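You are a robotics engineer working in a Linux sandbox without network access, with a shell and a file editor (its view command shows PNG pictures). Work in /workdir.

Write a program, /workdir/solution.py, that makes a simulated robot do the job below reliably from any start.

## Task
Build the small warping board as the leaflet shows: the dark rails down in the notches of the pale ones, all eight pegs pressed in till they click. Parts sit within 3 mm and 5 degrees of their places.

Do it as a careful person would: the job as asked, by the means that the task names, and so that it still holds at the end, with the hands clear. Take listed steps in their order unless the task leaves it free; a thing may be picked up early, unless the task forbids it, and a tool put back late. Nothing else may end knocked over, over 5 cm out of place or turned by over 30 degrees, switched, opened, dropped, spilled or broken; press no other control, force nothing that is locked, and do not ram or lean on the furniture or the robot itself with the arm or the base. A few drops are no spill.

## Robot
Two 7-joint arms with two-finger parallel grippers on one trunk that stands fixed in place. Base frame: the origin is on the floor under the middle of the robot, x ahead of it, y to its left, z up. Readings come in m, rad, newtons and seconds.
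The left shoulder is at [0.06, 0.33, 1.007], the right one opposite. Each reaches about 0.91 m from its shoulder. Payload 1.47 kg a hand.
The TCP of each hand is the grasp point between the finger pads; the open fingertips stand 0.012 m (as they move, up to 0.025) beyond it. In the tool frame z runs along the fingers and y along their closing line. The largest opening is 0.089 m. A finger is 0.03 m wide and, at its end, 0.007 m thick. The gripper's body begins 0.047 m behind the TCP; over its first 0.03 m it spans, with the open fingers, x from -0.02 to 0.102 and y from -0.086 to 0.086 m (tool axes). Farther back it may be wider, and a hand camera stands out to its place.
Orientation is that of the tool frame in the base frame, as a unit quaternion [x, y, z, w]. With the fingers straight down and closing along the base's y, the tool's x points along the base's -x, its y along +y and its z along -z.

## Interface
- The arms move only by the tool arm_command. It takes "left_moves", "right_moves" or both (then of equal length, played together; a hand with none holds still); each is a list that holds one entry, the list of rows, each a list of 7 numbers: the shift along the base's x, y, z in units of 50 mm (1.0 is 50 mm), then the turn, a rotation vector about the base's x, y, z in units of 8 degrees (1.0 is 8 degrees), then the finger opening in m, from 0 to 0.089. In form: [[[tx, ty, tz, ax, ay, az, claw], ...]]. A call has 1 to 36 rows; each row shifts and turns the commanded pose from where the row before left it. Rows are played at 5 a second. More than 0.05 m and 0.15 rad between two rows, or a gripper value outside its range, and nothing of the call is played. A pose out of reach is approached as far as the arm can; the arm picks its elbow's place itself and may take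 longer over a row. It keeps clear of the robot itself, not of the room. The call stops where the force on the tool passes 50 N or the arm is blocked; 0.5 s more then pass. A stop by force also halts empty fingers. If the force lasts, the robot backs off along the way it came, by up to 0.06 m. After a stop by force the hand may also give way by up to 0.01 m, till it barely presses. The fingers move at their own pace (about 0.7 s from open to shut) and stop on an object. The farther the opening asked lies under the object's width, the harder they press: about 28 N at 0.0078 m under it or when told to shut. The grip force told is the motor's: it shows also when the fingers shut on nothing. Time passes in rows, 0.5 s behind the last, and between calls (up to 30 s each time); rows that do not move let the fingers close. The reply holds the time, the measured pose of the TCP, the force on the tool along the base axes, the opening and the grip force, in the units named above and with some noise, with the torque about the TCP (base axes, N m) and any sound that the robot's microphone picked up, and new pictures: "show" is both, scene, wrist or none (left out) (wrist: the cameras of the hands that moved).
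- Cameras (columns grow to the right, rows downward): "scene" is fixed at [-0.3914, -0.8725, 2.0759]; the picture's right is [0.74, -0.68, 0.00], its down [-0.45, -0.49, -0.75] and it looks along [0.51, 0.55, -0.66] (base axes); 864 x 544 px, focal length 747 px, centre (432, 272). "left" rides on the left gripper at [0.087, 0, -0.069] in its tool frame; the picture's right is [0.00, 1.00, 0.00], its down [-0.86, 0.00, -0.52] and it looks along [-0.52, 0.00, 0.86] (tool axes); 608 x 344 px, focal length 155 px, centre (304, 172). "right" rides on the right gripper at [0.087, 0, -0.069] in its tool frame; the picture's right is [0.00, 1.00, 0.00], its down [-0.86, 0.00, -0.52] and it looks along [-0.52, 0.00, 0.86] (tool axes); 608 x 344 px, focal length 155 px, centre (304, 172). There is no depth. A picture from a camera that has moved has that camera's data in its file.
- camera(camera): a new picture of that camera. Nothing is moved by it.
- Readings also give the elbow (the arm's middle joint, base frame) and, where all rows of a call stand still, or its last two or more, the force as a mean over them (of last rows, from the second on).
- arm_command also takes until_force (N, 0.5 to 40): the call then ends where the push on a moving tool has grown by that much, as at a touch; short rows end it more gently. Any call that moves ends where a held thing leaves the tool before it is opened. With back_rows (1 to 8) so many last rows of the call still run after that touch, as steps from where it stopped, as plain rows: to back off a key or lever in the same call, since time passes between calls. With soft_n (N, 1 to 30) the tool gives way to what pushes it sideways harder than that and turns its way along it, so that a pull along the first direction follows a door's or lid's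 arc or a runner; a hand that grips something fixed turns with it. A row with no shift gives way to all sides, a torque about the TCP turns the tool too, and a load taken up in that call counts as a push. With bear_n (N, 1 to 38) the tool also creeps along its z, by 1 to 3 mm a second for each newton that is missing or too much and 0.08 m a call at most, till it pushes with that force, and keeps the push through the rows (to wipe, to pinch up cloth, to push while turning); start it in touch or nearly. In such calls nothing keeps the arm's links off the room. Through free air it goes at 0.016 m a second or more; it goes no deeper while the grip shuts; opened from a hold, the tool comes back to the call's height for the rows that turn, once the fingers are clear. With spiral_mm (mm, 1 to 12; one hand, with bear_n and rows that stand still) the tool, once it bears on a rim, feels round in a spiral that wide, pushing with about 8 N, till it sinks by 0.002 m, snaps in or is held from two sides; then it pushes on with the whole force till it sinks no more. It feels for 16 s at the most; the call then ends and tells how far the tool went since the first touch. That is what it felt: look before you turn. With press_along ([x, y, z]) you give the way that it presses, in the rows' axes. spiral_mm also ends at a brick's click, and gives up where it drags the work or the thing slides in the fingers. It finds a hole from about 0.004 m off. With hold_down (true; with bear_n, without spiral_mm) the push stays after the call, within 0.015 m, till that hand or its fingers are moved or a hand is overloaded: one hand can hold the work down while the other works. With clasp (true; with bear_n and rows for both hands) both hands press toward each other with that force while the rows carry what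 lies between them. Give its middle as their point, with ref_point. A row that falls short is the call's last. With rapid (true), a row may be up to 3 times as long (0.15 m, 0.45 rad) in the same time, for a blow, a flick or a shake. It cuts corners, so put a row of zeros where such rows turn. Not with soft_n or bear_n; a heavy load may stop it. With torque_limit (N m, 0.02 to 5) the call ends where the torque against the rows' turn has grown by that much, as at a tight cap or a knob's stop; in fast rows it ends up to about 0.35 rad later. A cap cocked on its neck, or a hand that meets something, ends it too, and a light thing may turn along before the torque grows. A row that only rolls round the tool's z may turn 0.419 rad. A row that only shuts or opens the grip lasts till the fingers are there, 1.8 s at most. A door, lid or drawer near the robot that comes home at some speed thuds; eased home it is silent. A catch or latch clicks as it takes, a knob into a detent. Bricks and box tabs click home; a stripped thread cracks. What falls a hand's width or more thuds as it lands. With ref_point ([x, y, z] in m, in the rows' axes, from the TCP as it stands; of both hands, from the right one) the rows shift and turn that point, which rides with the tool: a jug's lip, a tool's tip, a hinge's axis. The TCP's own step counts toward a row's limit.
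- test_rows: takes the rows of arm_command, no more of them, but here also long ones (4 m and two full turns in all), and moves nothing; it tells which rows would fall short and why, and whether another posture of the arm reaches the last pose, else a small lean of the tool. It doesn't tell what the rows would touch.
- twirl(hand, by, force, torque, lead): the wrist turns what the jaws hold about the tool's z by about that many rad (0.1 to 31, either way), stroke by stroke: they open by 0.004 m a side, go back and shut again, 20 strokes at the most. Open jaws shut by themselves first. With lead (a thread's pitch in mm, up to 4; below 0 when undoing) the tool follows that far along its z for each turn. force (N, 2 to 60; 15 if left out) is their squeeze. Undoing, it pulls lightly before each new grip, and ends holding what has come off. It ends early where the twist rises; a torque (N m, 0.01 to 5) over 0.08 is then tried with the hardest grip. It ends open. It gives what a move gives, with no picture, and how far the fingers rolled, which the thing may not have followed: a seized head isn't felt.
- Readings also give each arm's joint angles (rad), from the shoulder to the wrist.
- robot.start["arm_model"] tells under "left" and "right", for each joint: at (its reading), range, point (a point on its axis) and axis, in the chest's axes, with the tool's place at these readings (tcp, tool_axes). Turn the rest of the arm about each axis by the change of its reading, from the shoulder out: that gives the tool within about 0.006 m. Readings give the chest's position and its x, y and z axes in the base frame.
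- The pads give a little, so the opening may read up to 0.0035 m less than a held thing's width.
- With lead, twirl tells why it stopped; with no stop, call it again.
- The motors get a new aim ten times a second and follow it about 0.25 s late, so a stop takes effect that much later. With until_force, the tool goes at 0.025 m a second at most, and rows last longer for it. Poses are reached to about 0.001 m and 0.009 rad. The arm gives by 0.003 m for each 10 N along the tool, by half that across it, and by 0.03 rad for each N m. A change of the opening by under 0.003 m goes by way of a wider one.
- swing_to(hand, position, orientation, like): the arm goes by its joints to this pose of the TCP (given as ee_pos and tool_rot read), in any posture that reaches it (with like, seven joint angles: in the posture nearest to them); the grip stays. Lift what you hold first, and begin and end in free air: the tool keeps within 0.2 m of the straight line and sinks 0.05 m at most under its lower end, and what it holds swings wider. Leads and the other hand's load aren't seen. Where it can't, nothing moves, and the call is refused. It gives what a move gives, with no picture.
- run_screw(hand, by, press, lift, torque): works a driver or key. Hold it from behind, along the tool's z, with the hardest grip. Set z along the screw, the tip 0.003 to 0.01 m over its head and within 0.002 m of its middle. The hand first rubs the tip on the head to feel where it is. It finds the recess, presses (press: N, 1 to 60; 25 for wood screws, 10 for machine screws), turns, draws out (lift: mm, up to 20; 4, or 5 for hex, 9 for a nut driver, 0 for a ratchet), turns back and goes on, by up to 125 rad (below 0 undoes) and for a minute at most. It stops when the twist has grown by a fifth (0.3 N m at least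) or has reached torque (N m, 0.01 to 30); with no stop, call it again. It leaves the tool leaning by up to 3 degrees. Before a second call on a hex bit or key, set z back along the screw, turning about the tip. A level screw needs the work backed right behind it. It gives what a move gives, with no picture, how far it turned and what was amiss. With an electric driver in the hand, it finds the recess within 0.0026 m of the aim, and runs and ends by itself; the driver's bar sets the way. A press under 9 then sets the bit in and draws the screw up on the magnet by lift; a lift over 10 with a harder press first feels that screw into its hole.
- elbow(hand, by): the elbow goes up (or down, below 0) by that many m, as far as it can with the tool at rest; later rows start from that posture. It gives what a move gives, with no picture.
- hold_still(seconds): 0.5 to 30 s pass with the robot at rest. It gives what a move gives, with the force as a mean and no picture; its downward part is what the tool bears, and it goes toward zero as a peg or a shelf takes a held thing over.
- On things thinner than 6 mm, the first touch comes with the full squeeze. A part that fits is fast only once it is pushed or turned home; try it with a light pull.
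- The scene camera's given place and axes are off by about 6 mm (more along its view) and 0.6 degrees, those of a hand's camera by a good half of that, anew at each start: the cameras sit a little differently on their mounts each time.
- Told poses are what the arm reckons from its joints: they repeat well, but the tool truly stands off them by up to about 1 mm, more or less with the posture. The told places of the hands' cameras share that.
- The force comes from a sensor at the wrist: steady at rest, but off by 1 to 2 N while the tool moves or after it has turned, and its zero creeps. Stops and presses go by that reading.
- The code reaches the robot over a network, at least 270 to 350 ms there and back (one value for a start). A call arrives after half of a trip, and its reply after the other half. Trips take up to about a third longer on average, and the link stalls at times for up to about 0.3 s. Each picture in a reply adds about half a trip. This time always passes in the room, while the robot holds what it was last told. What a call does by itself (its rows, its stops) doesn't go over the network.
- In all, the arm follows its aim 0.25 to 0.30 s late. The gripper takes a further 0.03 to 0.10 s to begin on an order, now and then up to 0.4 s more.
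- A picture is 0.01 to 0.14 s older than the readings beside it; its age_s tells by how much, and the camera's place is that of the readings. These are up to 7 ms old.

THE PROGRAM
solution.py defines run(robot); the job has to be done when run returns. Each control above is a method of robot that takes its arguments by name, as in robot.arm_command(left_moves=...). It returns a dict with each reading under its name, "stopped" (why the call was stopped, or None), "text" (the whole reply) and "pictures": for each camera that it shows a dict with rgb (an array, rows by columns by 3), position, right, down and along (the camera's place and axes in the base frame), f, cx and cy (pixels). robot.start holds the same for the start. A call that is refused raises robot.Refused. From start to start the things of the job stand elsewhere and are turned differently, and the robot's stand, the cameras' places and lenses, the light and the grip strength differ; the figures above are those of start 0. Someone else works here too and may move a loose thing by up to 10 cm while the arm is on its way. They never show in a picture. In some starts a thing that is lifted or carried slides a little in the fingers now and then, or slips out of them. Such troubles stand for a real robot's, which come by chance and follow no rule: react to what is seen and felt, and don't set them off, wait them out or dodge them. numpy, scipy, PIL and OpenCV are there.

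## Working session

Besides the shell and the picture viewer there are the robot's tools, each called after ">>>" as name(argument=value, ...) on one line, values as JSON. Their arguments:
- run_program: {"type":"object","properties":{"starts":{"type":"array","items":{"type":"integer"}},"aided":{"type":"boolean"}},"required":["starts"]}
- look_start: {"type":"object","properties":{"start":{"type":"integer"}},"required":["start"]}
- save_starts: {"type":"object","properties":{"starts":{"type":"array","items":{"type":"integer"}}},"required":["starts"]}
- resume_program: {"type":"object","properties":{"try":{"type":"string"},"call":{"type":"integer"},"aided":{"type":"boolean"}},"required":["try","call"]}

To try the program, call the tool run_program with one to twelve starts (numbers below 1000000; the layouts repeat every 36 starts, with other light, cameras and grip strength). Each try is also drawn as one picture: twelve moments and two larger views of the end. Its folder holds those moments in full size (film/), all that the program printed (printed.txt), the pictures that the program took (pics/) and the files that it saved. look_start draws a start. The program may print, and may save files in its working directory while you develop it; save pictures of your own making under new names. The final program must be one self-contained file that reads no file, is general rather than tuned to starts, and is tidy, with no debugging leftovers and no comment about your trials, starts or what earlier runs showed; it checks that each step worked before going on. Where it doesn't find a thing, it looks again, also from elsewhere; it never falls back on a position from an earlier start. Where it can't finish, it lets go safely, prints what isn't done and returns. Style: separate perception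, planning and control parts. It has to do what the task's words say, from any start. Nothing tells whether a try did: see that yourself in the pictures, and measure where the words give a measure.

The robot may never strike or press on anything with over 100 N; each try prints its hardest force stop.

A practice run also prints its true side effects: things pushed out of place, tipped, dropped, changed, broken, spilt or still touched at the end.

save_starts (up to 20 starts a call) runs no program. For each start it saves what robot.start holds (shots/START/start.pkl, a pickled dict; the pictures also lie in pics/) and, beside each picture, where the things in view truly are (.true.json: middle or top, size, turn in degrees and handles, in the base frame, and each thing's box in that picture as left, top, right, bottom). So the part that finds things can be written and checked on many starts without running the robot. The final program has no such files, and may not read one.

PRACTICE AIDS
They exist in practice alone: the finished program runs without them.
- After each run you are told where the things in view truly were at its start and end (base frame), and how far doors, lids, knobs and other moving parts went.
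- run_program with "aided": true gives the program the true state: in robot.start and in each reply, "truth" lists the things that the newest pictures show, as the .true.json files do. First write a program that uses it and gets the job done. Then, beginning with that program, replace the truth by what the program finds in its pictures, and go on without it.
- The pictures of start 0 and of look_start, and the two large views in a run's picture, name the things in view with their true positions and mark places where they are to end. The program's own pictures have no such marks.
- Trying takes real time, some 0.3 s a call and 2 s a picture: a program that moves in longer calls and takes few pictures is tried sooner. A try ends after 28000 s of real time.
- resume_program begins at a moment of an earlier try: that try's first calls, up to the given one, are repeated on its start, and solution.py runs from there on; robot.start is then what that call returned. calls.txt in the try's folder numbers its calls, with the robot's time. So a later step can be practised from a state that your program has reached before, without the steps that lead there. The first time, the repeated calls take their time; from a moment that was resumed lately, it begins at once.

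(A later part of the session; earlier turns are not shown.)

```bash
cd /workdir/dev; sed -n 331,640p src/40_plan.py
```

```text
    def _pickups(self, body, pose, hands=SIDE):
        """(cost, hand, grip) for the ways to take the body if it were at that pose."""
        space = Space(self.bench, [body])
        if body.holder:
            options = [(cost + 2 * lean, hand, pose.inverse() @ tool) for hand in hands for lean in PEG_LEANS
                       for cost, tool in [self.best_yaw(space, hand, peg_tool(pose.p, 0, lean), pose.p)]]
        else:
            options = [(cost + self._tool_cost(space, hand, pose @ grip, OPENING[body.kind]), hand, grip)
                       for cost, grip in side_grips(body.kind) for hand in hands]
        return [option for option in options if np.isfinite(option[0])]

    def _carry(self, body, pickups, place, joins, space):
        """(cost, step) that takes the body to the place in one grip."""
        targets = [place] if body.kind == "peg" else [place, reversed_rail(place)]
        return cheapest((cost + self._tool_cost(space, hand, target @ grip, OPENING[body.kind])
                         + 0.5 * abs(wrap((target @ BAR[body.kind]).yaw - body.bar.yaw)),
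                         Carry(body, hand, grip, target, joins))
                        for cost, hand, grip in pickups for target in targets)

    def _park(self, body, site, toward, leads_on):
        """A step that lays the body on a free place (off the site, if given) for which leads_on(place) holds."""
        pickups = self._pickups(body, body.pose)
        if not pickups:
            return None
        others = [footprint(other.kind, other.pose) for other in self.bench.resting
                  if other is not body and other.holder is None] + [Area(site, BOARD_HALF_SIZE)] * bool(site)
        places = [Body(body.kind, lying_pose(body.kind, point, yaw, self.bench.table_z))
                  for point in lattice(*self.bench.table_limits, 0.025)
                  for yaw in np.arange(12 if body.kind == "peg" else 6) * np.pi / 6]
        places.sort(key=lambda place: np.linalg.norm(place.bar.p - body.bar.p) + np.linalg.norm(place.bar.p - toward.p)
                    + 0.1 * abs(wrap(place.bar.yaw - toward.yaw, np.pi)) + 0.3 * self._strain([place.bar.p]).min())
        space = Space(self.bench, [body])
        for place in places:
            area = footprint(body.kind, place.pose)
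            if (self.margin_on_table(area) > (0.05 if body.kind == "peg" else 0.01)
                    and self.gap_to_fixtures(area) > 0.02 and all(gap_between(area, other) > 0.02 for other in others)):
                cost, step = self._carry(body, pickups, place.pose, False, space)
                if np.isfinite(cost) and leads_on(place.pose):
                    return step
        return None

    def _touch(self, body, spots, leans):
        """(cost, hand, tool) that sets the shut fingertips on one of the spots on a body, preferably its middle."""
        space, touches = Space(self.bench, [body]), []
        for hand, spot, turn, lean in itertools.product(SIDE, spots, range(-90, 91, 15), np.array(leans) * DEG):
            tool = fingertip_tool(spot, self.reach.outward(hand, spot) + turn * DEG, lean)
            aside = np.linalg.norm((spot - body.bar.p)[:2])
            cost = self._tool_cost(space, hand, tool.raised(0.003), 0) + (aside / 0.04) ** 2 + lean
            touches.append((cost, hand, tool))
        return cheapest(touches)

    def _drag(self, body):
        """A pull with the fingertips on a rail that no hand can grip, to where one can."""
        space, (length, _, height) = Space(self.bench, [body]), BAR_SIZE[body.kind]
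        spots = [(x, 0, height / 2) for x in (0, -0.02, 0.02, -0.055, 0.055, -0.088, 0.088) if abs(x) < length / 2]
        cost, hand, tool = self._touch(body, body.bar(spots), (25, 45))
        if not np.isfinite(cost):
            return None
        options = []
        for stroke, angle in itertools.product((0.03, 0.05, 0.08, 0.12), range(0, 360, 20)):
            way = np.outer(np.arange(stroke, 0, -0.015), heading(angle * DEG))
            place = body.pose.shifted(way[0])
            area = footprint(body.kind, place)
            if (self.margin_on_table(area) > -0.001 and self.gap_to_fixtures(area) > 0.015
                    and all(np.isfinite(self._tool_cost(space, hand, tool.shifted(shift).raised(0.003), 0))
                            for shift in way)):
                bumps = sum(space.body_clearance(body.kind, body.pose.shifted(shift)) < 0.003 for shift in way)
                grip_cost = min(cheapest(self._pickups(body, place))[0], 30)
                options.append((grip_cost + 8 * bumps + 20 * (self.reach.radius(hand, place.p) + stroke / 2),
                                Drag(body, hand, body.pose.inverse() @ tool, way[0] - 0.004 * UP)))
        return cheapest(options)[1]

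    # ---- rails --------------------------------------------------------------

    def _park_rail(self, rail, site, slot):
        later = Space(self.bench, self.bench.rails if site else [rail])
        return self._park(rail, site, slot, lambda place: np.isfinite(
            self._carry(rail, self._pickups(rail, place), slot, False, later)[0])) or self._drag(rail)

    def _fill(self, site, rails, places, joins):
        """The step that brings one of the rails to one of the places, or clears the way for it."""
        options = []
        for rail in rails:
            pickups, space = self._pickups(rail, rail.pose), Space(self.bench, [rail])
            for slot in places:
                in_way = [other for other in self.bench.rails if other is not rail
                          and (rail.kind, other.kind) != ("dark", "pale")
                          and gap_between(footprint(rail.kind, slot), footprint(other.kind, other.pose)) < 0.008]
                cost, step = self._carry(rail, pickups, slot, joins, space)
                cost = min(cost, 50) + 100 * len(in_way) + 10 * np.linalg.norm(slot.p - rail.pose.p)
                options.append((cost, step if cost < 50 else None, rail, slot, in_way))
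        for _, step, rail, slot, in_way in sorted(options, key=lambda option: option[0]):
            if in_way:
                rail = in_way[0]
                slot = min(slots(site, rail.kind), key=lambda place: np.linalg.norm(place.p - rail.pose.p))
            step = step or self._park_rail(rail, site if in_way else None, slot)
            if step:
                return step
        return None

    def rail_step(self):
        """The next step toward the frame; a rail that lies on top of others goes first."""
        joined, pales = self.joined_rails(), self.bench.of_kind("pale")
        site = self.board() if joined else self.choose_site()
        if site is None:
            return None
        rails = [rail for rail in pales if not joined
                 and not any(self.sits_in(rail, slot, 0.0015) for slot in slots(site, "pale"))]
        if rails:
            places = [slot for slot in slots(site, "pale")
                      if not any(self.sits_in(rail, slot, 0.0015) for rail in pales)]
        else:
            rails = [rail for rail in self.bench.of_kind("dark") if rail not in joined]
            places = [slot for slot in self.crossings() if not any(self.sits_in(rail, slot, 0.003) for rail in joined)]
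        joins = rails != pales
        top = max(self.bench.rails, key=lambda rail: rail.pose.p[2])
        if top.pose.p[2] < self.bench.rail_z + 0.003:
            return self._fill(site, rails, places, joins)
        if top in rails:
            return self._fill(site, [top], places, joins)
        return self._park_rail(top, site, slots(site, top.kind)[0])

    def joint_target(self, rail, rough):
        """The exact place near a rough one where the rail fits the pale rails as they lie now."""
        if rail.kind == "dark":
            places = slots(self.board(), "dark")
        else:
            other = next(pale for pale in self.bench.of_kind("pale") if pale is not rail)
            places = [other.pose @ Pose((0, sign * 2 * NOTCH_AT["dark"], 0)) for sign in (1, -1)]
        place = min(places, key=lambda pose: np.linalg.norm(pose.p - rough.p))
        return place if place.R[:, 0] @ rough.R[:, 0] > 0 else reversed_rail(place)

    def seating_tool(self, tool, heights):
        """The tool that holds a dark rail's joints at those heights, lining up the one now nearest to a rim.

        A joint meets rims twice: as it enters its notch, and again halfway down.
        """
        held = tool @ self.bench.load.pose
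        joint = min(joints("dark", held), key=lambda point: abs(wrap(point[2] - self.bench.rail_z, RAIL_HEIGHT / 2)))
        _, notch, rail = cheapest((np.linalg.norm(notch - joint), notch, rail)
                                  for rail in self.bench.of_kind("pale") for notch in joints("pale", rail.pose))
        square = Pose.level(notch, held.yaw + wrap(rail.pose.yaw - held.yaw, np.pi / 2))
        tilt = rotation([0, (heights[0] - heights[1]) / (2 * NOTCH_AT["dark"]), 0])
        return square @ Pose(np.mean(heights) * UP - held.local(joint), tilt) @ self.bench.load.pose.inverse()

    # ---- pegs ---------------------------------------------------------------

    def open_holes(self):
        """The holes without a fastened peg; those at the corners come first."""
        return [hole for hole in self.bench.holes if self.bench.peg_in(hole) not in self.bench.fastened]

    def seated_tool(self, hand, tool, in_hand, hole, space):
        """(cost, tool) for the best pose of a tool whose peg is home in the hole."""
        return self.best_yaw(space, hand, upright_tool(tool, in_hand, hole.seat), hole.seat)

    def vantage(self, hand, above):
        """A pose near one above a hole, from which the held peg shows against the table inside the frame."""
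        board, space = self.board(), Space(self.bench)
        shoulder = (above @ self.bench.load.pose)(TENON_LENGTH * UP)
        sight = shoulder - above(CAMERA_MOUNT)
        backdrop = shoulder + sight * (board.p[2] - shoulder[2]) / min(sight[2], -0.1)
        for limits in np.array([(0.06, 0.02, 1), (0.03, 0.0, 1), (0.075, 0.035, 1)]):
            tool = above.shifted(board(np.clip(board.local(backdrop), -limits, limits)) - backdrop)
            if (np.isfinite(self._tool_cost(space, hand, tool, OPENING["peg"]))
                    and space.body_clearance("peg", tool @ self.bench.load.pose) > 0.01):
                return tool
        return above

    def _insert(self, peg, pose, holes, hands=SIDE):
        """(cost, step) that takes the peg, if it were at that pose, to one of the holes in one grip."""
        space = Space(self.bench, [peg])
        return cheapest((cost + self.seated_tool(hand, pose @ grip, grip.inverse(), hole, space)[0],
                         Insert(peg, hand, grip, hole))
                        for cost, hand, grip in self._pickups(peg, pose, hands) if grip.R[2, 2] < -np.cos(48 * DEG)
                        for hole in holes)

    def _stray_peg_step(self, peg, due):
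        """A step for a peg that stands loose in a hole of the board, or lies about."""
        if peg.holder:
            cost, hand, tool = self._touch(peg, [peg.pose(PEG_LENGTH * UP)], (0, 15, 25, 35, 45))
            possible = np.isfinite(cost) and any(self.bench.peg_in(hole) is peg for hole in due)
            return Press(peg, hand, peg.pose.inverse() @ tool) if possible else None
        holes = [hole for hole in due if not self.bench.peg_in(hole)]
        cost, step = self._insert(peg, peg.pose, holes)
        if np.isfinite(cost):
            return step
        holes += [socket for socket in self.bench.sockets if not self.bench.peg_in(socket)]
        cost, step = self._insert(peg, peg.pose, holes)
        if np.isfinite(cost):
            return step
        return self._park(peg, self.board(), Pose(self.board().p),
                          lambda place: np.isfinite(self._insert(peg, place, holes)[0])) or self._free(peg)

    def peg_step(self):
        """The next peg and its hole, such that the pegs left can still reach the holes left."""
        holes = self.open_holes()
        due = [hole for hole in holes if hole.holder.kind == holes[0].holder.kind]
        pegs = self.bench.with_pegs(self.bench.stand)[1:]
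        for peg in self.bench.pegs:
            if peg not in pegs + self.bench.fastened + self.bench.lost and (step := self._stray_peg_step(peg, due)):
                return step
        if not pegs:
            return None
        if step := self._slide_home():
            return step
        seats = [hole.seat for hole in holes]
        strain = np.maximum(self._strain([peg.pose.p for peg in pegs])[:, :, None], self._strain(seats)[:, None])
        options = []
        for (h, hand), (i, peg), (j, hole) in itertools.product(enumerate(SIDE), enumerate(pegs), enumerate(holes)):
            if hole in due and not self.bench.peg_in(hole):
                rest = np.delete(np.delete(strain.min(0), i, 0), j, 1)
                cost = (strain[h, i, j] + rest[linear_sum_assignment(rest)].sum()
                        + 8 * np.linalg.norm(peg.pose.p - self.board().p) + 2 * self.reach.radius(hand, peg.pose.p)
                        - 3 * np.linalg.norm(hole.seat - self.bench.stand.pose.p))
                options.append((cost, hand, peg, hole))
        best = (np.inf, None)
        for cost, hand, peg, hole in sorted(options, key=lambda option: option[0]):
            if cost + 2 > best[0]:
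                break
            handling, step = self._insert(peg, peg.pose, [hole], [hand])
            best = cheapest([best, (cost + handling, step)])
        return best[1]

    # ---- freeing a peg that has rolled where no hand can grip it -------------

    def _strokes(self, space, peg, pose, move):
        """(cost, step) for the strokes that would move a peg at that pose along or across its axis.

        Fingertips slide along a peg, so they push it by its end; across its axis it rolls under them.
        """
        bar, (along, across, _) = pose @ BAR["peg"], np.sign(move)
        if along:
            spots = [(-along * (PEG_LENGTH / 2 + 0.012), 0, -PEG_RADIUS)]
            turns, shift = (90, 270, 75, 105, 255, 285), bar.R @ (NUDGE * move + (0.005 * along, 0, 0.003))
        else:
            spots = [(x, across * y, PEG_RADIUS) for y in (-0.005, 0, 0.003) for x in (-0.01, 0.018, -0.038)]
            turns, shift = range(0, 360, 30), bar.R @ (0, 2.5 * NUDGE * across, -0.004)
        for (rank, spot), turn, lean, hand in itertools.product(enumerate(spots), turns, (0, 25, 45), SIDE):
            tool, cost = fingertip_tool(bar(spot), bar.yaw + turn * DEG, lean * DEG), 0
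            for share in np.linspace(0, 1, 4):
                if np.isfinite(cost):
                    cost = max(cost, self._tool_cost(space, hand, tool.shifted(share * shift), 0))
            if np.isfinite(cost):
                yield cost + 0.3 * rank + lean * DEG, Drag(peg, hand, pose.inverse() @ tool, shift)

    def _nudge(self, peg):
        """The first of the fewest strokes that bring a lying peg to where a hand can grip it."""
        space = Space(self.bench, [peg])

        def pose_at(cell):
            return peg.pose.shifted(Pose.level((0, 0, 0), peg.bar.yaw)(NUDGE * cell))

        def room(cell):
            return (self.margin_on_table(footprint("peg", pose_at(cell))) - 0.02,
                    space.body_clearance("peg", pose_at(cell)) - 0.004)

        start = np.zeros(3, int)
        needed = np.minimum(room(start), 0) - 0.002
        queue, visited = [(start, None)], {tuple(start)}
        for cell, first in itertools.islice(queue, 200):
            for move in np.vstack([NUDGES, -NUDGES]):
                way = np.linspace(cell + move, cell, np.abs(move).sum(), endpoint=False)
                if (tuple(cell + move) not in visited and all((room(place) > needed).all() for place in way)
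                        and any(self._strokes(space, peg, pose_at(cell), move))):
                    step = first or cheapest(self._strokes(space, peg, peg.pose, move))[1]
                    if self._pickups(peg, pose_at(cell + move)):
                        return step
                    visited.add(tuple(cell + move))
                    queue.append((cell + move, step))
        return None

    def _slide(self, shifts, helps):
        """A step that slides the whole board by the first of the shifts after which helps() holds."""
        bench, board, pose = self.bench, self.board(), self.bench.frame[0].pose
        strays = [footprint("peg", peg.pose) for peg in bench.resting if peg.kind == "peg" and not peg.holder]
        grips = [(rail, *pickup) for rail in bench.frame for pickup in self._pickups(rail, rail.pose)]

        def room(shift):
            area = Area(board.shifted(shift), BOARD_HALF_SIZE)
            return [self.margin_on_table(area), self.gap_to_fixtures(area)] + [
                gap_between(footprint(rail.kind, rail.pose.shifted(shift)), stray)
                for rail in bench.frame for stray in strays]

        needed = np.minimum(room(np.zeros(3)), 0.008) - 0.002
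        for shift in shifts:
            if all((room(share * shift) > needed).all() for share in np.linspace(1, 0, 15)):
                bench.relocate(bench.frame[0], pose.shifted(shift))
                cost, step = cheapest(
                    (cost + self._tool_cost(Space(bench, [rail]), hand, rail.pose @ grip, OPENING[rail.kind]),
                     Slide(rail, hand, grip, shift)) for rail, cost, hand, grip in (grips if helps() else ()))
                bench.relocate(bench.frame[0], pose)
                if np.isfinite(cost):
                    return step
        return None

    def _free(self, peg):
        """A stroke that moves the peg or, failing that, a slide that takes the board out of the way."""
        self.home = self.home or self.board()
        near = sorted(lattice((-0.06, -0.24, 0), (0.06, 0.12, 0), 0.0151), key=np.linalg.norm)[1:]
        far = sorted(lattice((-0.015, -0.24, 0), (0.015, -0.06, 0), 0.061), key=np.linalg.norm)
        return (self._nudge(peg) or self._slide(near, lambda: cheapest(self._pickups(peg, peg.pose))[0] < 5)
                or self._slide(far, lambda: self._nudge(peg)))

    def _slide_home(self):
        """A slide that takes the board back if it lies well aside."""
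        shift = (self.home or self.board()).p - self.board().p
        return self._slide([share * shift for share in (1, 0.8, 0.6) if np.linalg.norm(shift) > 0.025], lambda: True)
```

```bash
cd /workdir/dev; cat src/10_geometry.py src/30_bench.py
```

```text
# =============================================================================
# Geometry: poses and the shapes of the kit
# =============================================================================

UP = np.array([0.0, 0.0, 1.0])
DEG = np.pi / 180
SIDE = {"left": 1, "right": -1}
WIDEST_OPENING = 0.089

NAMES = {"pale": "pale rail", "dark": "dark rail", "peg": "peg", "stand": "peg stand"}
RAIL_WIDTH, RAIL_HEIGHT, NOTCH_WIDTH, HOLE_RADIUS = 0.036, 0.020, 0.0368, 0.0057
RAIL_LENGTH = {"pale": 0.300, "dark": 0.216}
NOTCH_AT = {"pale": 0.114, "dark": 0.072}
INNER_HOLE_AT = 0.038
PEG_LENGTH, PEG_RADIUS, TENON_LENGTH, TENON_RADIUS = 0.093, 0.0085, 0.018, 0.0053
STAND_SIZE = np.array([0.200, 0.100, 0.025])
STAND_SOCKETS = [(x, y) for x in (-0.075, -0.025, 0.025, 0.075) for y in (-0.03, 0.03)]

# A peg's frame lies at its tip, with z toward its head: (radius, from z, to z).
PEG_CYLINDERS = [(TENON_RADIUS, 0.0025, TENON_LENGTH), (PEG_RADIUS, TENON_LENGTH, PEG_LENGTH)]


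def unit(v):
    return v / np.maximum(np.linalg.norm(v, axis=-1, keepdims=True), 1e-12)


def heading(angle):
    return np.array([np.cos(angle), np.sin(angle), 0.0])


def bearing(v):
    return float(np.arctan2(v[1], v[0]))


def wrap(angle, period=2 * np.pi):
    return (angle + period / 2) % period - period / 2


def rotation(vector):
    return Rotation.from_rotvec(vector).as_matrix()


def rotation_vector(matrix):
    return Rotation.from_matrix(matrix).as_rotvec()


def ramp(x, zero_at, one_at):
    return np.clip((x - zero_at) / (one_at - zero_at), 0, 1)


def box_distance(points, boxes):
    """The least distance between any point and any box (two opposite corners); below zero inside."""
    excess = np.abs(points[:, None] - boxes.mean(1)) - np.abs(boxes[:, 1] - boxes[:, 0]) / 2
    distances = np.linalg.norm(np.maximum(excess, 0), axis=-1) + np.minimum(excess.max(-1), 0)
    return distances.min(initial=1.0)


class Pose:
    """A place p and axes R (as columns). Poses are never changed in place."""

    def __init__(self, p=(0, 0, 0), R=None):
        self.p = np.array(p, float)
        self.R = np.eye(3) if R is None else np.array(R, float)

    @staticmethod
    def level(p, yaw):
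        c, s = np.cos(yaw), np.sin(yaw)
        return Pose(p, [[c, -s, 0], [s, c, 0], [0, 0, 1]])

    @property
    def yaw(self):
        return bearing(self.R[:, 0])

    def __call__(self, points):
        return np.asarray(points, float) @ self.R.T + self.p

    def local(self, points):
        return (np.asarray(points, float) - self.p) @ self.R

    def __matmul__(self, other):
        axes = self.R @ other.R
        return Pose(self(other.p), 1.5 * axes - 0.5 * axes @ axes.T @ axes)  # keeps the axes square

    def inverse(self):
        return Pose(-self.R.T @ self.p, self.R.T)

    def shifted(self, shift):
        return Pose(self.p + shift, self.R)

    def raised(self, by):
        return self.shifted(by * UP)

    def at_height(self, z):
        return self.raised(z - self.p[2])

    def turned(self, vector, about=None):
        about = self.p if about is None else about
        turn = rotation(vector)
        return Pose(about + turn @ (self.p - about), turn @ self.R)

    def toward(self, other, share):
        turn = rotation_vector(other.R @ self.R.T)
        return self.turned(share * turn).shifted(share * (other.p - self.p))


def tool_pose(p, yaw, lean=0.0):
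    """A hand that points down, with its camera toward yaw and its fingers leaning that way."""
    x = np.cos(lean) * heading(yaw) + np.sin(lean) * UP
    z = np.sin(lean) * heading(yaw) - np.cos(lean) * UP
    return Pose(p, np.stack([x, heading(yaw - np.pi / 2), z], 1))


def rail_outline(kind):
    """Corners (x, z) of a rail's side; pale notches open upward, dark ones downward."""
    end, top = RAIL_LENGTH[kind] / 2, RAIL_HEIGHT / 2
    inner, outer = NOTCH_AT[kind] - NOTCH_WIDTH / 2, NOTCH_AT[kind] + NOTCH_WIDTH / 2
    half = [(end, -top), (end, top), (outer, top), (outer, 0), (inner, 0), (inner, top)]
    corners = np.array(half + [(-x, z) for x, z in reversed(half)])
    return corners * (1, 1 if kind == "pale" else -1)


def rail_boxes(kind):
    """The rail as boxes, each given by two opposite corners."""
    (end, back), (_, face), (outer, _), _, (inner, _) = rail_outline(kind)[:5]
    spans = [(-end, end, back), (-end, -outer, face), (-inner, inner, face), (outer, end, face)]
    return np.array([[(a, -RAIL_WIDTH / 2, 0), (b, RAIL_WIDTH / 2, z)] for a, b, z in spans])


def rail_holes(kind):
    """Middles of the holes' upper rims."""
    top = RAIL_HEIGHT / 2
    holes = [(NOTCH_AT[kind], top)] if kind == "dark" else [(NOTCH_AT[kind], 0), (INNER_HOLE_AT, top)]
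    return np.array([(sign * x, 0, z) for x, z in holes for sign in (-1, 1)])


BOXES = {"pale": rail_boxes("pale"), "dark": rail_boxes("dark"),
         "stand": np.array([[-STAND_SIZE / 2, STAND_SIZE / 2]])}
BOUNDS = {kind: np.array([boxes.min((0, 1)), boxes.max((0, 1))]) for kind, boxes in BOXES.items()}
BOUNDS["peg"] = np.array([(-PEG_RADIUS, -PEG_RADIUS, 0), (PEG_RADIUS, PEG_RADIUS, PEG_LENGTH)])

# Every body seen as a lying bar: a frame at its middle, with x along it (toward a peg's tip) and z up.
BAR = {kind: Pose() for kind in BOXES}
BAR["peg"] = Pose(PEG_LENGTH / 2 * UP, [[0, 0, 1], [0, 1, 0], [-1, 0, 0]])
BAR_SIZE = {kind: np.abs(np.ptp(BOUNDS[kind], axis=0) @ BAR[kind].R) for kind in BAR}


class Body:
    """A rail ("pale", "dark"), the "stand", or a "peg", which may stand in one of those."""

    def __init__(self, kind, pose, holder=None):
        self.kind, self.pose, self.holder = kind, pose, holder

    def corners(self):
        return self.pose(list(itertools.product(*BOUNDS[self.kind].T)))

    @property
    def bar(self):
        return self.pose @ BAR[self.kind]


def lying_pose(kind, point, yaw, support_z):
    """The pose of a body that lies level on a support, with its middle over the point."""
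    return Pose.level((*point[:2], support_z + BAR_SIZE[kind][2] / 2), yaw) @ BAR[kind].inverse()


class Hole(namedtuple("Hole", "holder x y")):
    """A place for a peg in a rail or in the stand."""

    @property
    def seat(self):
        """Where the tip of a peg is when it is home."""
        return self.holder.pose((self.x, self.y, BOUNDS[self.holder.kind][1, 2] - TENON_LENGTH))


Load = namedtuple("Load", "hand body pose origin")  # pose: in the tool's frame; origin: the body as it lay
Area = namedtuple("Area", "pose half_size")  # a rectangle on the table
CONFIRMED = 0.5  # share of a body's edges that have to agree with a picture
PAD_MIDDLE = np.array([0, 0, 0.006])


class Bench:
    """What is known of the table and the things on it."""

    def __init__(self):
        self.calibration = {hand: Calibration() for hand in SIDE}
        self.table_z = 0.75
        self.table_limits = None
        self.leaflet = None
        self.rails = [Body(kind, Pose()) for kind in ("pale", "pale", "dark", "dark")]
        self.stand = Body("stand", Pose())
        self.sockets = [Hole(self.stand, x, y) for x, y in STAND_SOCKETS]
        self.holes = [Hole(rail, sign * (NOTCH_AT["dark"] if rail.kind == "dark" else INNER_HOLE_AT), 0)
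                      for rail in reversed(self.rails) for sign in (-1, 1)]
        self.pegs = [Body("peg", Pose(socket.seat), self.stand) for socket in self.sockets]
        self.frame = []  # the rails that are joined to each other
        self.fastened = []  # the pegs that have clicked
        self.lost = []  # the things whose places are not known
        self.load = None

    @property
    def bodies(self):
        return [body for body in self.rails + [self.stand] + self.pegs if body not in self.lost]

    @property
    def resting(self):
        return [body for body in self.bodies if not (self.load and self.load.body is body)]

    @property
    def rail_z(self):
        return self.table_z + RAIL_HEIGHT / 2

    def of_kind(self, kind):
        return [rail for rail in self.rails if rail.kind == kind]

    def with_pegs(self, body):
        return [body] + [peg for peg in self.pegs if peg.holder is body]

    def peg_in(self, hole):
        return next((peg for peg in self.with_pegs(hole.holder)[1:]
                     if np.linalg.norm(peg.pose.p - hole.seat) < 0.015), None)

    def group_of(self, body):
        """The things that move together with the body; the first one bears the others."""
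        root = body.holder or body
        return [part for member in (self.frame if root in self.frame else [root]) for part in self.with_pegs(member)]

    def groups(self, bodies):
        return [group for body in bodies if (group := self.group_of(body))[0] is body]

    def lies_flat(self, body):
        """Whether the body lies level on the table itself."""
        height = body.bar.p[2] - BAR_SIZE[body.kind][2] / 2 - self.table_z
        return np.linalg.norm(body.bar.R[:, 2] - UP) < 1e-4 and abs(height) < 1e-5

    def lose(self, body):
        self.lost += [part for part in self.group_of(body) if part not in self.lost]

    def relocate(self, body, pose):
        motion = pose @ body.pose.inverse()
        for part in self.group_of(body):
            part.pose = motion @ part.pose

    def level_off(self, body, tolerance):
        """Takes a body to lie flat on the table if both its ends are that near to doing so."""
        length, _, height = BAR_SIZE[body.kind]
        ends = body.bar([(-length / 3, 0, 0), (length / 3, 0, 0)])
        if ends[:, 2].max() < self.table_z + height / 2 + tolerance:
            self.relocate(body, lying_pose(body.kind, body.bar.p, body.bar.yaw, self.table_z))

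    def view(self, hand, picture, tool):
        return View(hand, picture, tool, self.calibration[hand], self.table_z)

    # ---- first acquaintance -------------------------------------------------

    def discover(self, views):
        """Finds the table and the rails roughly; tells whether all four were there."""
        def overlap(z):
            layers = np.array([[TopMap.layer([view], kind, z) for kind in RAIL_LENGTH] for view in views])
            layers = layers[:, :, TopMap.X[:, 0] > views[0].camera.p[0]]
            return layers.min(0).sum() / max(layers.max(0).sum(), 1)

        self.table_z = max(np.arange(0.70, 0.83, 0.005), key=overlap) - 0.013
        self.lost = self.rails + self.with_pegs(self.stand)
        choices = [views] + [[view] for view in views]
        if not all(any(self.search(chosen, rail, spans=(6, 5)) for chosen in choices) for rail in self.rails):
            return False
        self.table_z = float(np.median([rail.pose.p[2] for rail in self.rails])) - RAIL_HEIGHT / 2
        for rail in self.rails:
            self.level_off(rail, np.inf)
        fit(views, self.rails, self.rails, [sliding([rail]) for rail in self.rails], (7, 5))
        return True

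    def calibrate(self, views):
        """Finds the cameras' errors and the table's height; tells whether all views agree."""
        everything = Freedom([0, 0, 0.01, 0, 0, 0], self.bodies, Pose())
        freedoms = [everything, *(sliding([rail]) for rail in self.rails), *map(arm_play, views)]
        for hand in SIDE:
            own = [view for view in views if view.hand == hand]
            freedoms += [Freedom([0.003] * 3 + [0.006] * 3, views=own, mount=True), LensFreedom(own)]
        fit(views, self.rails, self.bodies, freedoms, (9, 4, 2, 2))
        self.table_z = self.rails[0].pose.p[2] - RAIL_HEIGHT / 2
        self.calibration.update({view.hand: view.calibration() for view in views})
        checks = [fit([view], self.rails, self.bodies, [], (2,)).values() for view in views]
        return all(sum(a.count for a in check) > 0.6 * sum(a.expected for a in check) for check in checks)

    def measure_surroundings(self, views):
        """Finds the usable part of the table, and the leaflet by its print."""
        corners = np.vstack([body.corners() for body in self.bodies])
        low, high = corners.min(0), corners.max(0)
        xs, ys = TopMap.X[:, 0], TopMap.Y[0]
        known = [self._hidden_cells(view) for view in views]
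        top = np.all([(TopMap.layer([view], "table", self.table_z) > 0.3) | hidden
                      for view, hidden in zip(views, known)], 0)
        off_table = top[:, (ys > low[1]) & (ys < high[1])].mean(1) < 0.6
        near = xs[off_table & (xs < low[0] + 0.03)].max(initial=xs[0])
        off_table = top[(xs > near + 0.01) & (xs < near + 0.08)].mean(0) < 0.5
        right = ys[off_table & (ys < low[1] + 0.03)].max(initial=low[1] - 0.1)
        self.table_limits = np.array([(near, right), (max(high[0], near + 0.35), high[1] + 0.02)])

        view, hidden = max(zip(views, known), key=lambda pair: pair[0].camera.p[1])
        printed = (TopMap.layer([view], "wood", self.table_z) > 0.7) & ~hidden
        printed &= (TopMap.X > near + 0.15) & (TopMap.Y > right + 0.05) & (TopMap.Y < high[1] + 0.15)
        printed = cv2.morphologyEx(printed.astype(np.uint8), cv2.MORPH_OPEN, np.ones((3, 3))) > 0
        if printed.any():
            front = TopMap.X[printed].min()
            span = TopMap.Y[printed & (TopMap.X < front + 0.08)]
            self.leaflet = Area(Pose((front + 0.065, (span.min() + span.max()) / 2, self.table_z)),
                                np.array([0.1, np.ptp(span) / 2 + 0.03]))

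    def _hidden_cells(self, view):
        """The cells of the table that the view does not show, or only beside or behind known things."""
        pixels, seen = view.project(TopMap.points(self.table_z))
        return ~seen | (view.sample(view.silhouettes(self.bodies), pixels) > 0)

    def _on_print(self, points):
        """Whether the points lie where the leaflet's drawings of the parts show."""
        if not self.leaflet:
            return np.zeros(points.shape[:-1], bool)
        (depth, width), local = self.leaflet.half_size, self.leaflet.pose.local(points)
        return (local[..., 0] > 0.03 - depth) & (np.abs(local[..., 1]) < width)

    # ---- keeping track ------------------------------------------------------

    def track(self, views):
        """Refines the poses of the things in the views; gives those seen, and those plainly not in place."""
        before = {body: body.pose for body in self.resting}
        groups = self.groups(self.resting)
        freedoms = [sliding(group) if self.lies_flat(group[0]) else tumbling(group[0]) for group in groups]
        play = 0.00005 if len(self.frame) == 4 else 0.0005
        freedoms += [sliding(self.with_pegs(rail), play, 10 * play) for rail in self.frame]
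        carrier = next((view for view in views if self.load and self.load.hand == view.hand), None)
        freedoms += [arm_play(view, [self.load.body] if view is carrier else []) for view in views]
        if carrier:
            self._search_load(carrier)
            freedoms.append(self._play_in_fingers(carrier))
        agreement = fit(views, self.bodies, self.bodies, freedoms)
        agrees = {body: result.share > CONFIRMED and result.count > (10 if body.kind == "peg" else 30)
                  for body, result in agreement.items()}
        seen = []
        for group in groups:
            distance = min(np.linalg.norm(body.bar.p - views[0].camera.p) for body in group)
            if any(agrees[body] for body in group) and (len(views) > 1 or distance < 0.3):
                self.level_off(group[0], 0.004)
                seen += group
            else:
                for body in group:
                    body.pose = before[body]
        if carrier and agrees[self.load.body]:
            self.load = self.load._replace(pose=carrier.tool.inverse() @ self.load.body.pose)
            seen.append(self.load.body)
        gone = [body for body in self.resting if body.holder is None and agreement[body].expected > 80
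                and max(agreement[part].share for part in self.with_pegs(body)) < 0.25]
        return seen, gone

    def _grip_frame(self, view):
        """A frame on the held body's axis between the pads, with x along it and y along the closing line."""
        bar = self.load.body.bar
        across = unit(np.cross(bar.R[:, 0], view.tool.R[:, 1]))
        return Pose(bar(bar.local(view.tool(PAD_MIDDLE)) * (1, 0, 0)),
                    np.stack([bar.R[:, 0], np.cross(across, bar.R[:, 0]), across], 1))

    def _play_in_fingers(self, view):
        along, across, tip = (0.0004, 0.0002, 0.015) if self.load.body.kind == "peg" else (0.002, 0.003, 0.05)
        return Freedom([along, 0.0003, across, 0.003, tip, 0.003], [self.load.body], self._grip_frame(view))

    def _search_load(self, view):
        """Puts the held body where it fits the view best, in case it slid in the fingers.

        A peg is seen nearly end on: its tilt shows, but not how far it stands out.
        """
        body, best = self.load.body, (-np.inf, None)
        expected = body.pose = view.tool @ self.load.pose
        grip = self._grip_frame(view)
        shifts = ([0], [0]) if body.kind == "peg" else (range(-3, 4), range(3))
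        for slide in sorted(itertools.product(*shifts, range(-2, 3)), key=np.linalg.norm):
            body.pose = expected.turned(0.12 * slide[2] * grip.R[:, 1], grip.p)
            body.pose = body.pose.shifted(0.007 * slide[0] * grip.R[:, 0] - 0.006 * slide[1] * UP)
            result = fit([view], [body], self.bodies, [self._play_in_fingers(view)], (9, 4, 2))[body]
            score = result.count * result.share * (1 - 0.07 * np.linalg.norm(slide))
            if score > best[0]:
                best = (score, body.pose)
                if result.share > 0.65 and result.count > 10:
                    break
        body.pose = best[1]

    # ---- finding things again -----------------------------------------------

    def search(self, views, body, spans=(6, 3, 2)):
        """Looks all over the views for a lost body and what goes with it; tells whether it was found."""
        group, old = self.group_of(body), body.pose
        scene, best = self.bodies + group, (0, old, None)
        for guess, holder in self._guesses(views, body):
            self.relocate(body, guess)
            if holder:
                freedom = Freedom([0, 0, 0.002, 0.03, 0.03, 0], group, guess.raised(TENON_LENGTH / 2))
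            else:
                fit(views, group, scene, [sliding(group, 0.02, 0.1)], (8, 4))
                freedom = sliding(group) if len(group) > 1 or body is self.stand else tumbling(body)
            results = fit(views, group, scene, [freedom], spans).values()
            count = sum(result.count for result in results)
            share = sum(r.share * r.expected for r in results) / max(sum(r.expected for r in results), 1)
            plausible = count > 30 and (holder or self._can_lie(body)) if body.kind == "peg" else count > 60
            if plausible and share > CONFIRMED and count * share > best[0]:
                best = (count * share, body.pose, holder)
        self.relocate(body, best[1])
        body.holder = best[2]
        if best[0]:
            self.lost = [part for part in self.lost if part not in group]
        return best[0] > 0

    def _can_lie(self, peg):
        """Whether a loose peg is clear of the table and the other things, and is not one of the leaflet's."""
        axis = peg.pose(np.outer(np.linspace(TENON_LENGTH, PEG_LENGTH - 0.005, 8), UP))
        return axis[:, 2].min() > self.table_z + 0.003 and not self._on_print(peg.bar.p) and all(
            box_distance(other.pose.local(axis), BOUNDS[other.kind][None]) > 0.002 for other in self.resting)

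    def _guesses(self, views, body):
        """(pose, holder) wherever the colours suggest that the body may be."""
        kind, (length, width, height) = body.kind, BAR_SIZE[body.kind]
        guesses, standing = [], [peg for peg in self.resting if peg.kind == kind and peg.holder]
        for support in self.table_z + np.array([0, 0.011, 0.022] if kind == "peg" else [0]):
            layer = TopMap.layer(views, kind, support + height * {"peg": 0.5, "stand": 1}.get(kind, 0.75), standing)
            if kind == "stand":
                layer = np.minimum(layer + TopMap.layer(views, "peg", support + height), 1)
            if kind == "peg":
                layer[self._on_print(TopMap.points(support))] = 0
            for score, x, y, yaw in TopMap.bars(layer, length, width, 4):
                yaw = body.bar.yaw + wrap(yaw - body.bar.yaw, np.pi)
                if score > 0.25:
                    guesses += [(lying_pose(kind, (x, y), yaw + turn, support), None)
                                for turn in ([0, np.pi] if kind == "peg" else [0])]
        twins = [other.bar for other in self.resting if other.kind == kind and other.holder is None]
        guesses = [(pose, None) for pose, _ in guesses
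                   if not any(np.abs(twin.local((pose @ BAR[kind])([(-0.04, 0, 0), (0.04, 0, 0)]))[:, :2]
                                     / (length / 2 + 0.02, 0.012)).max() < 1 for twin in twins)]
        if kind == "peg":
            guesses += [(Pose(hole.seat), hole.holder) for hole in self.sockets + self.holes
                        if hole.holder not in self.lost and not self.peg_in(hole)]
        return guesses
```

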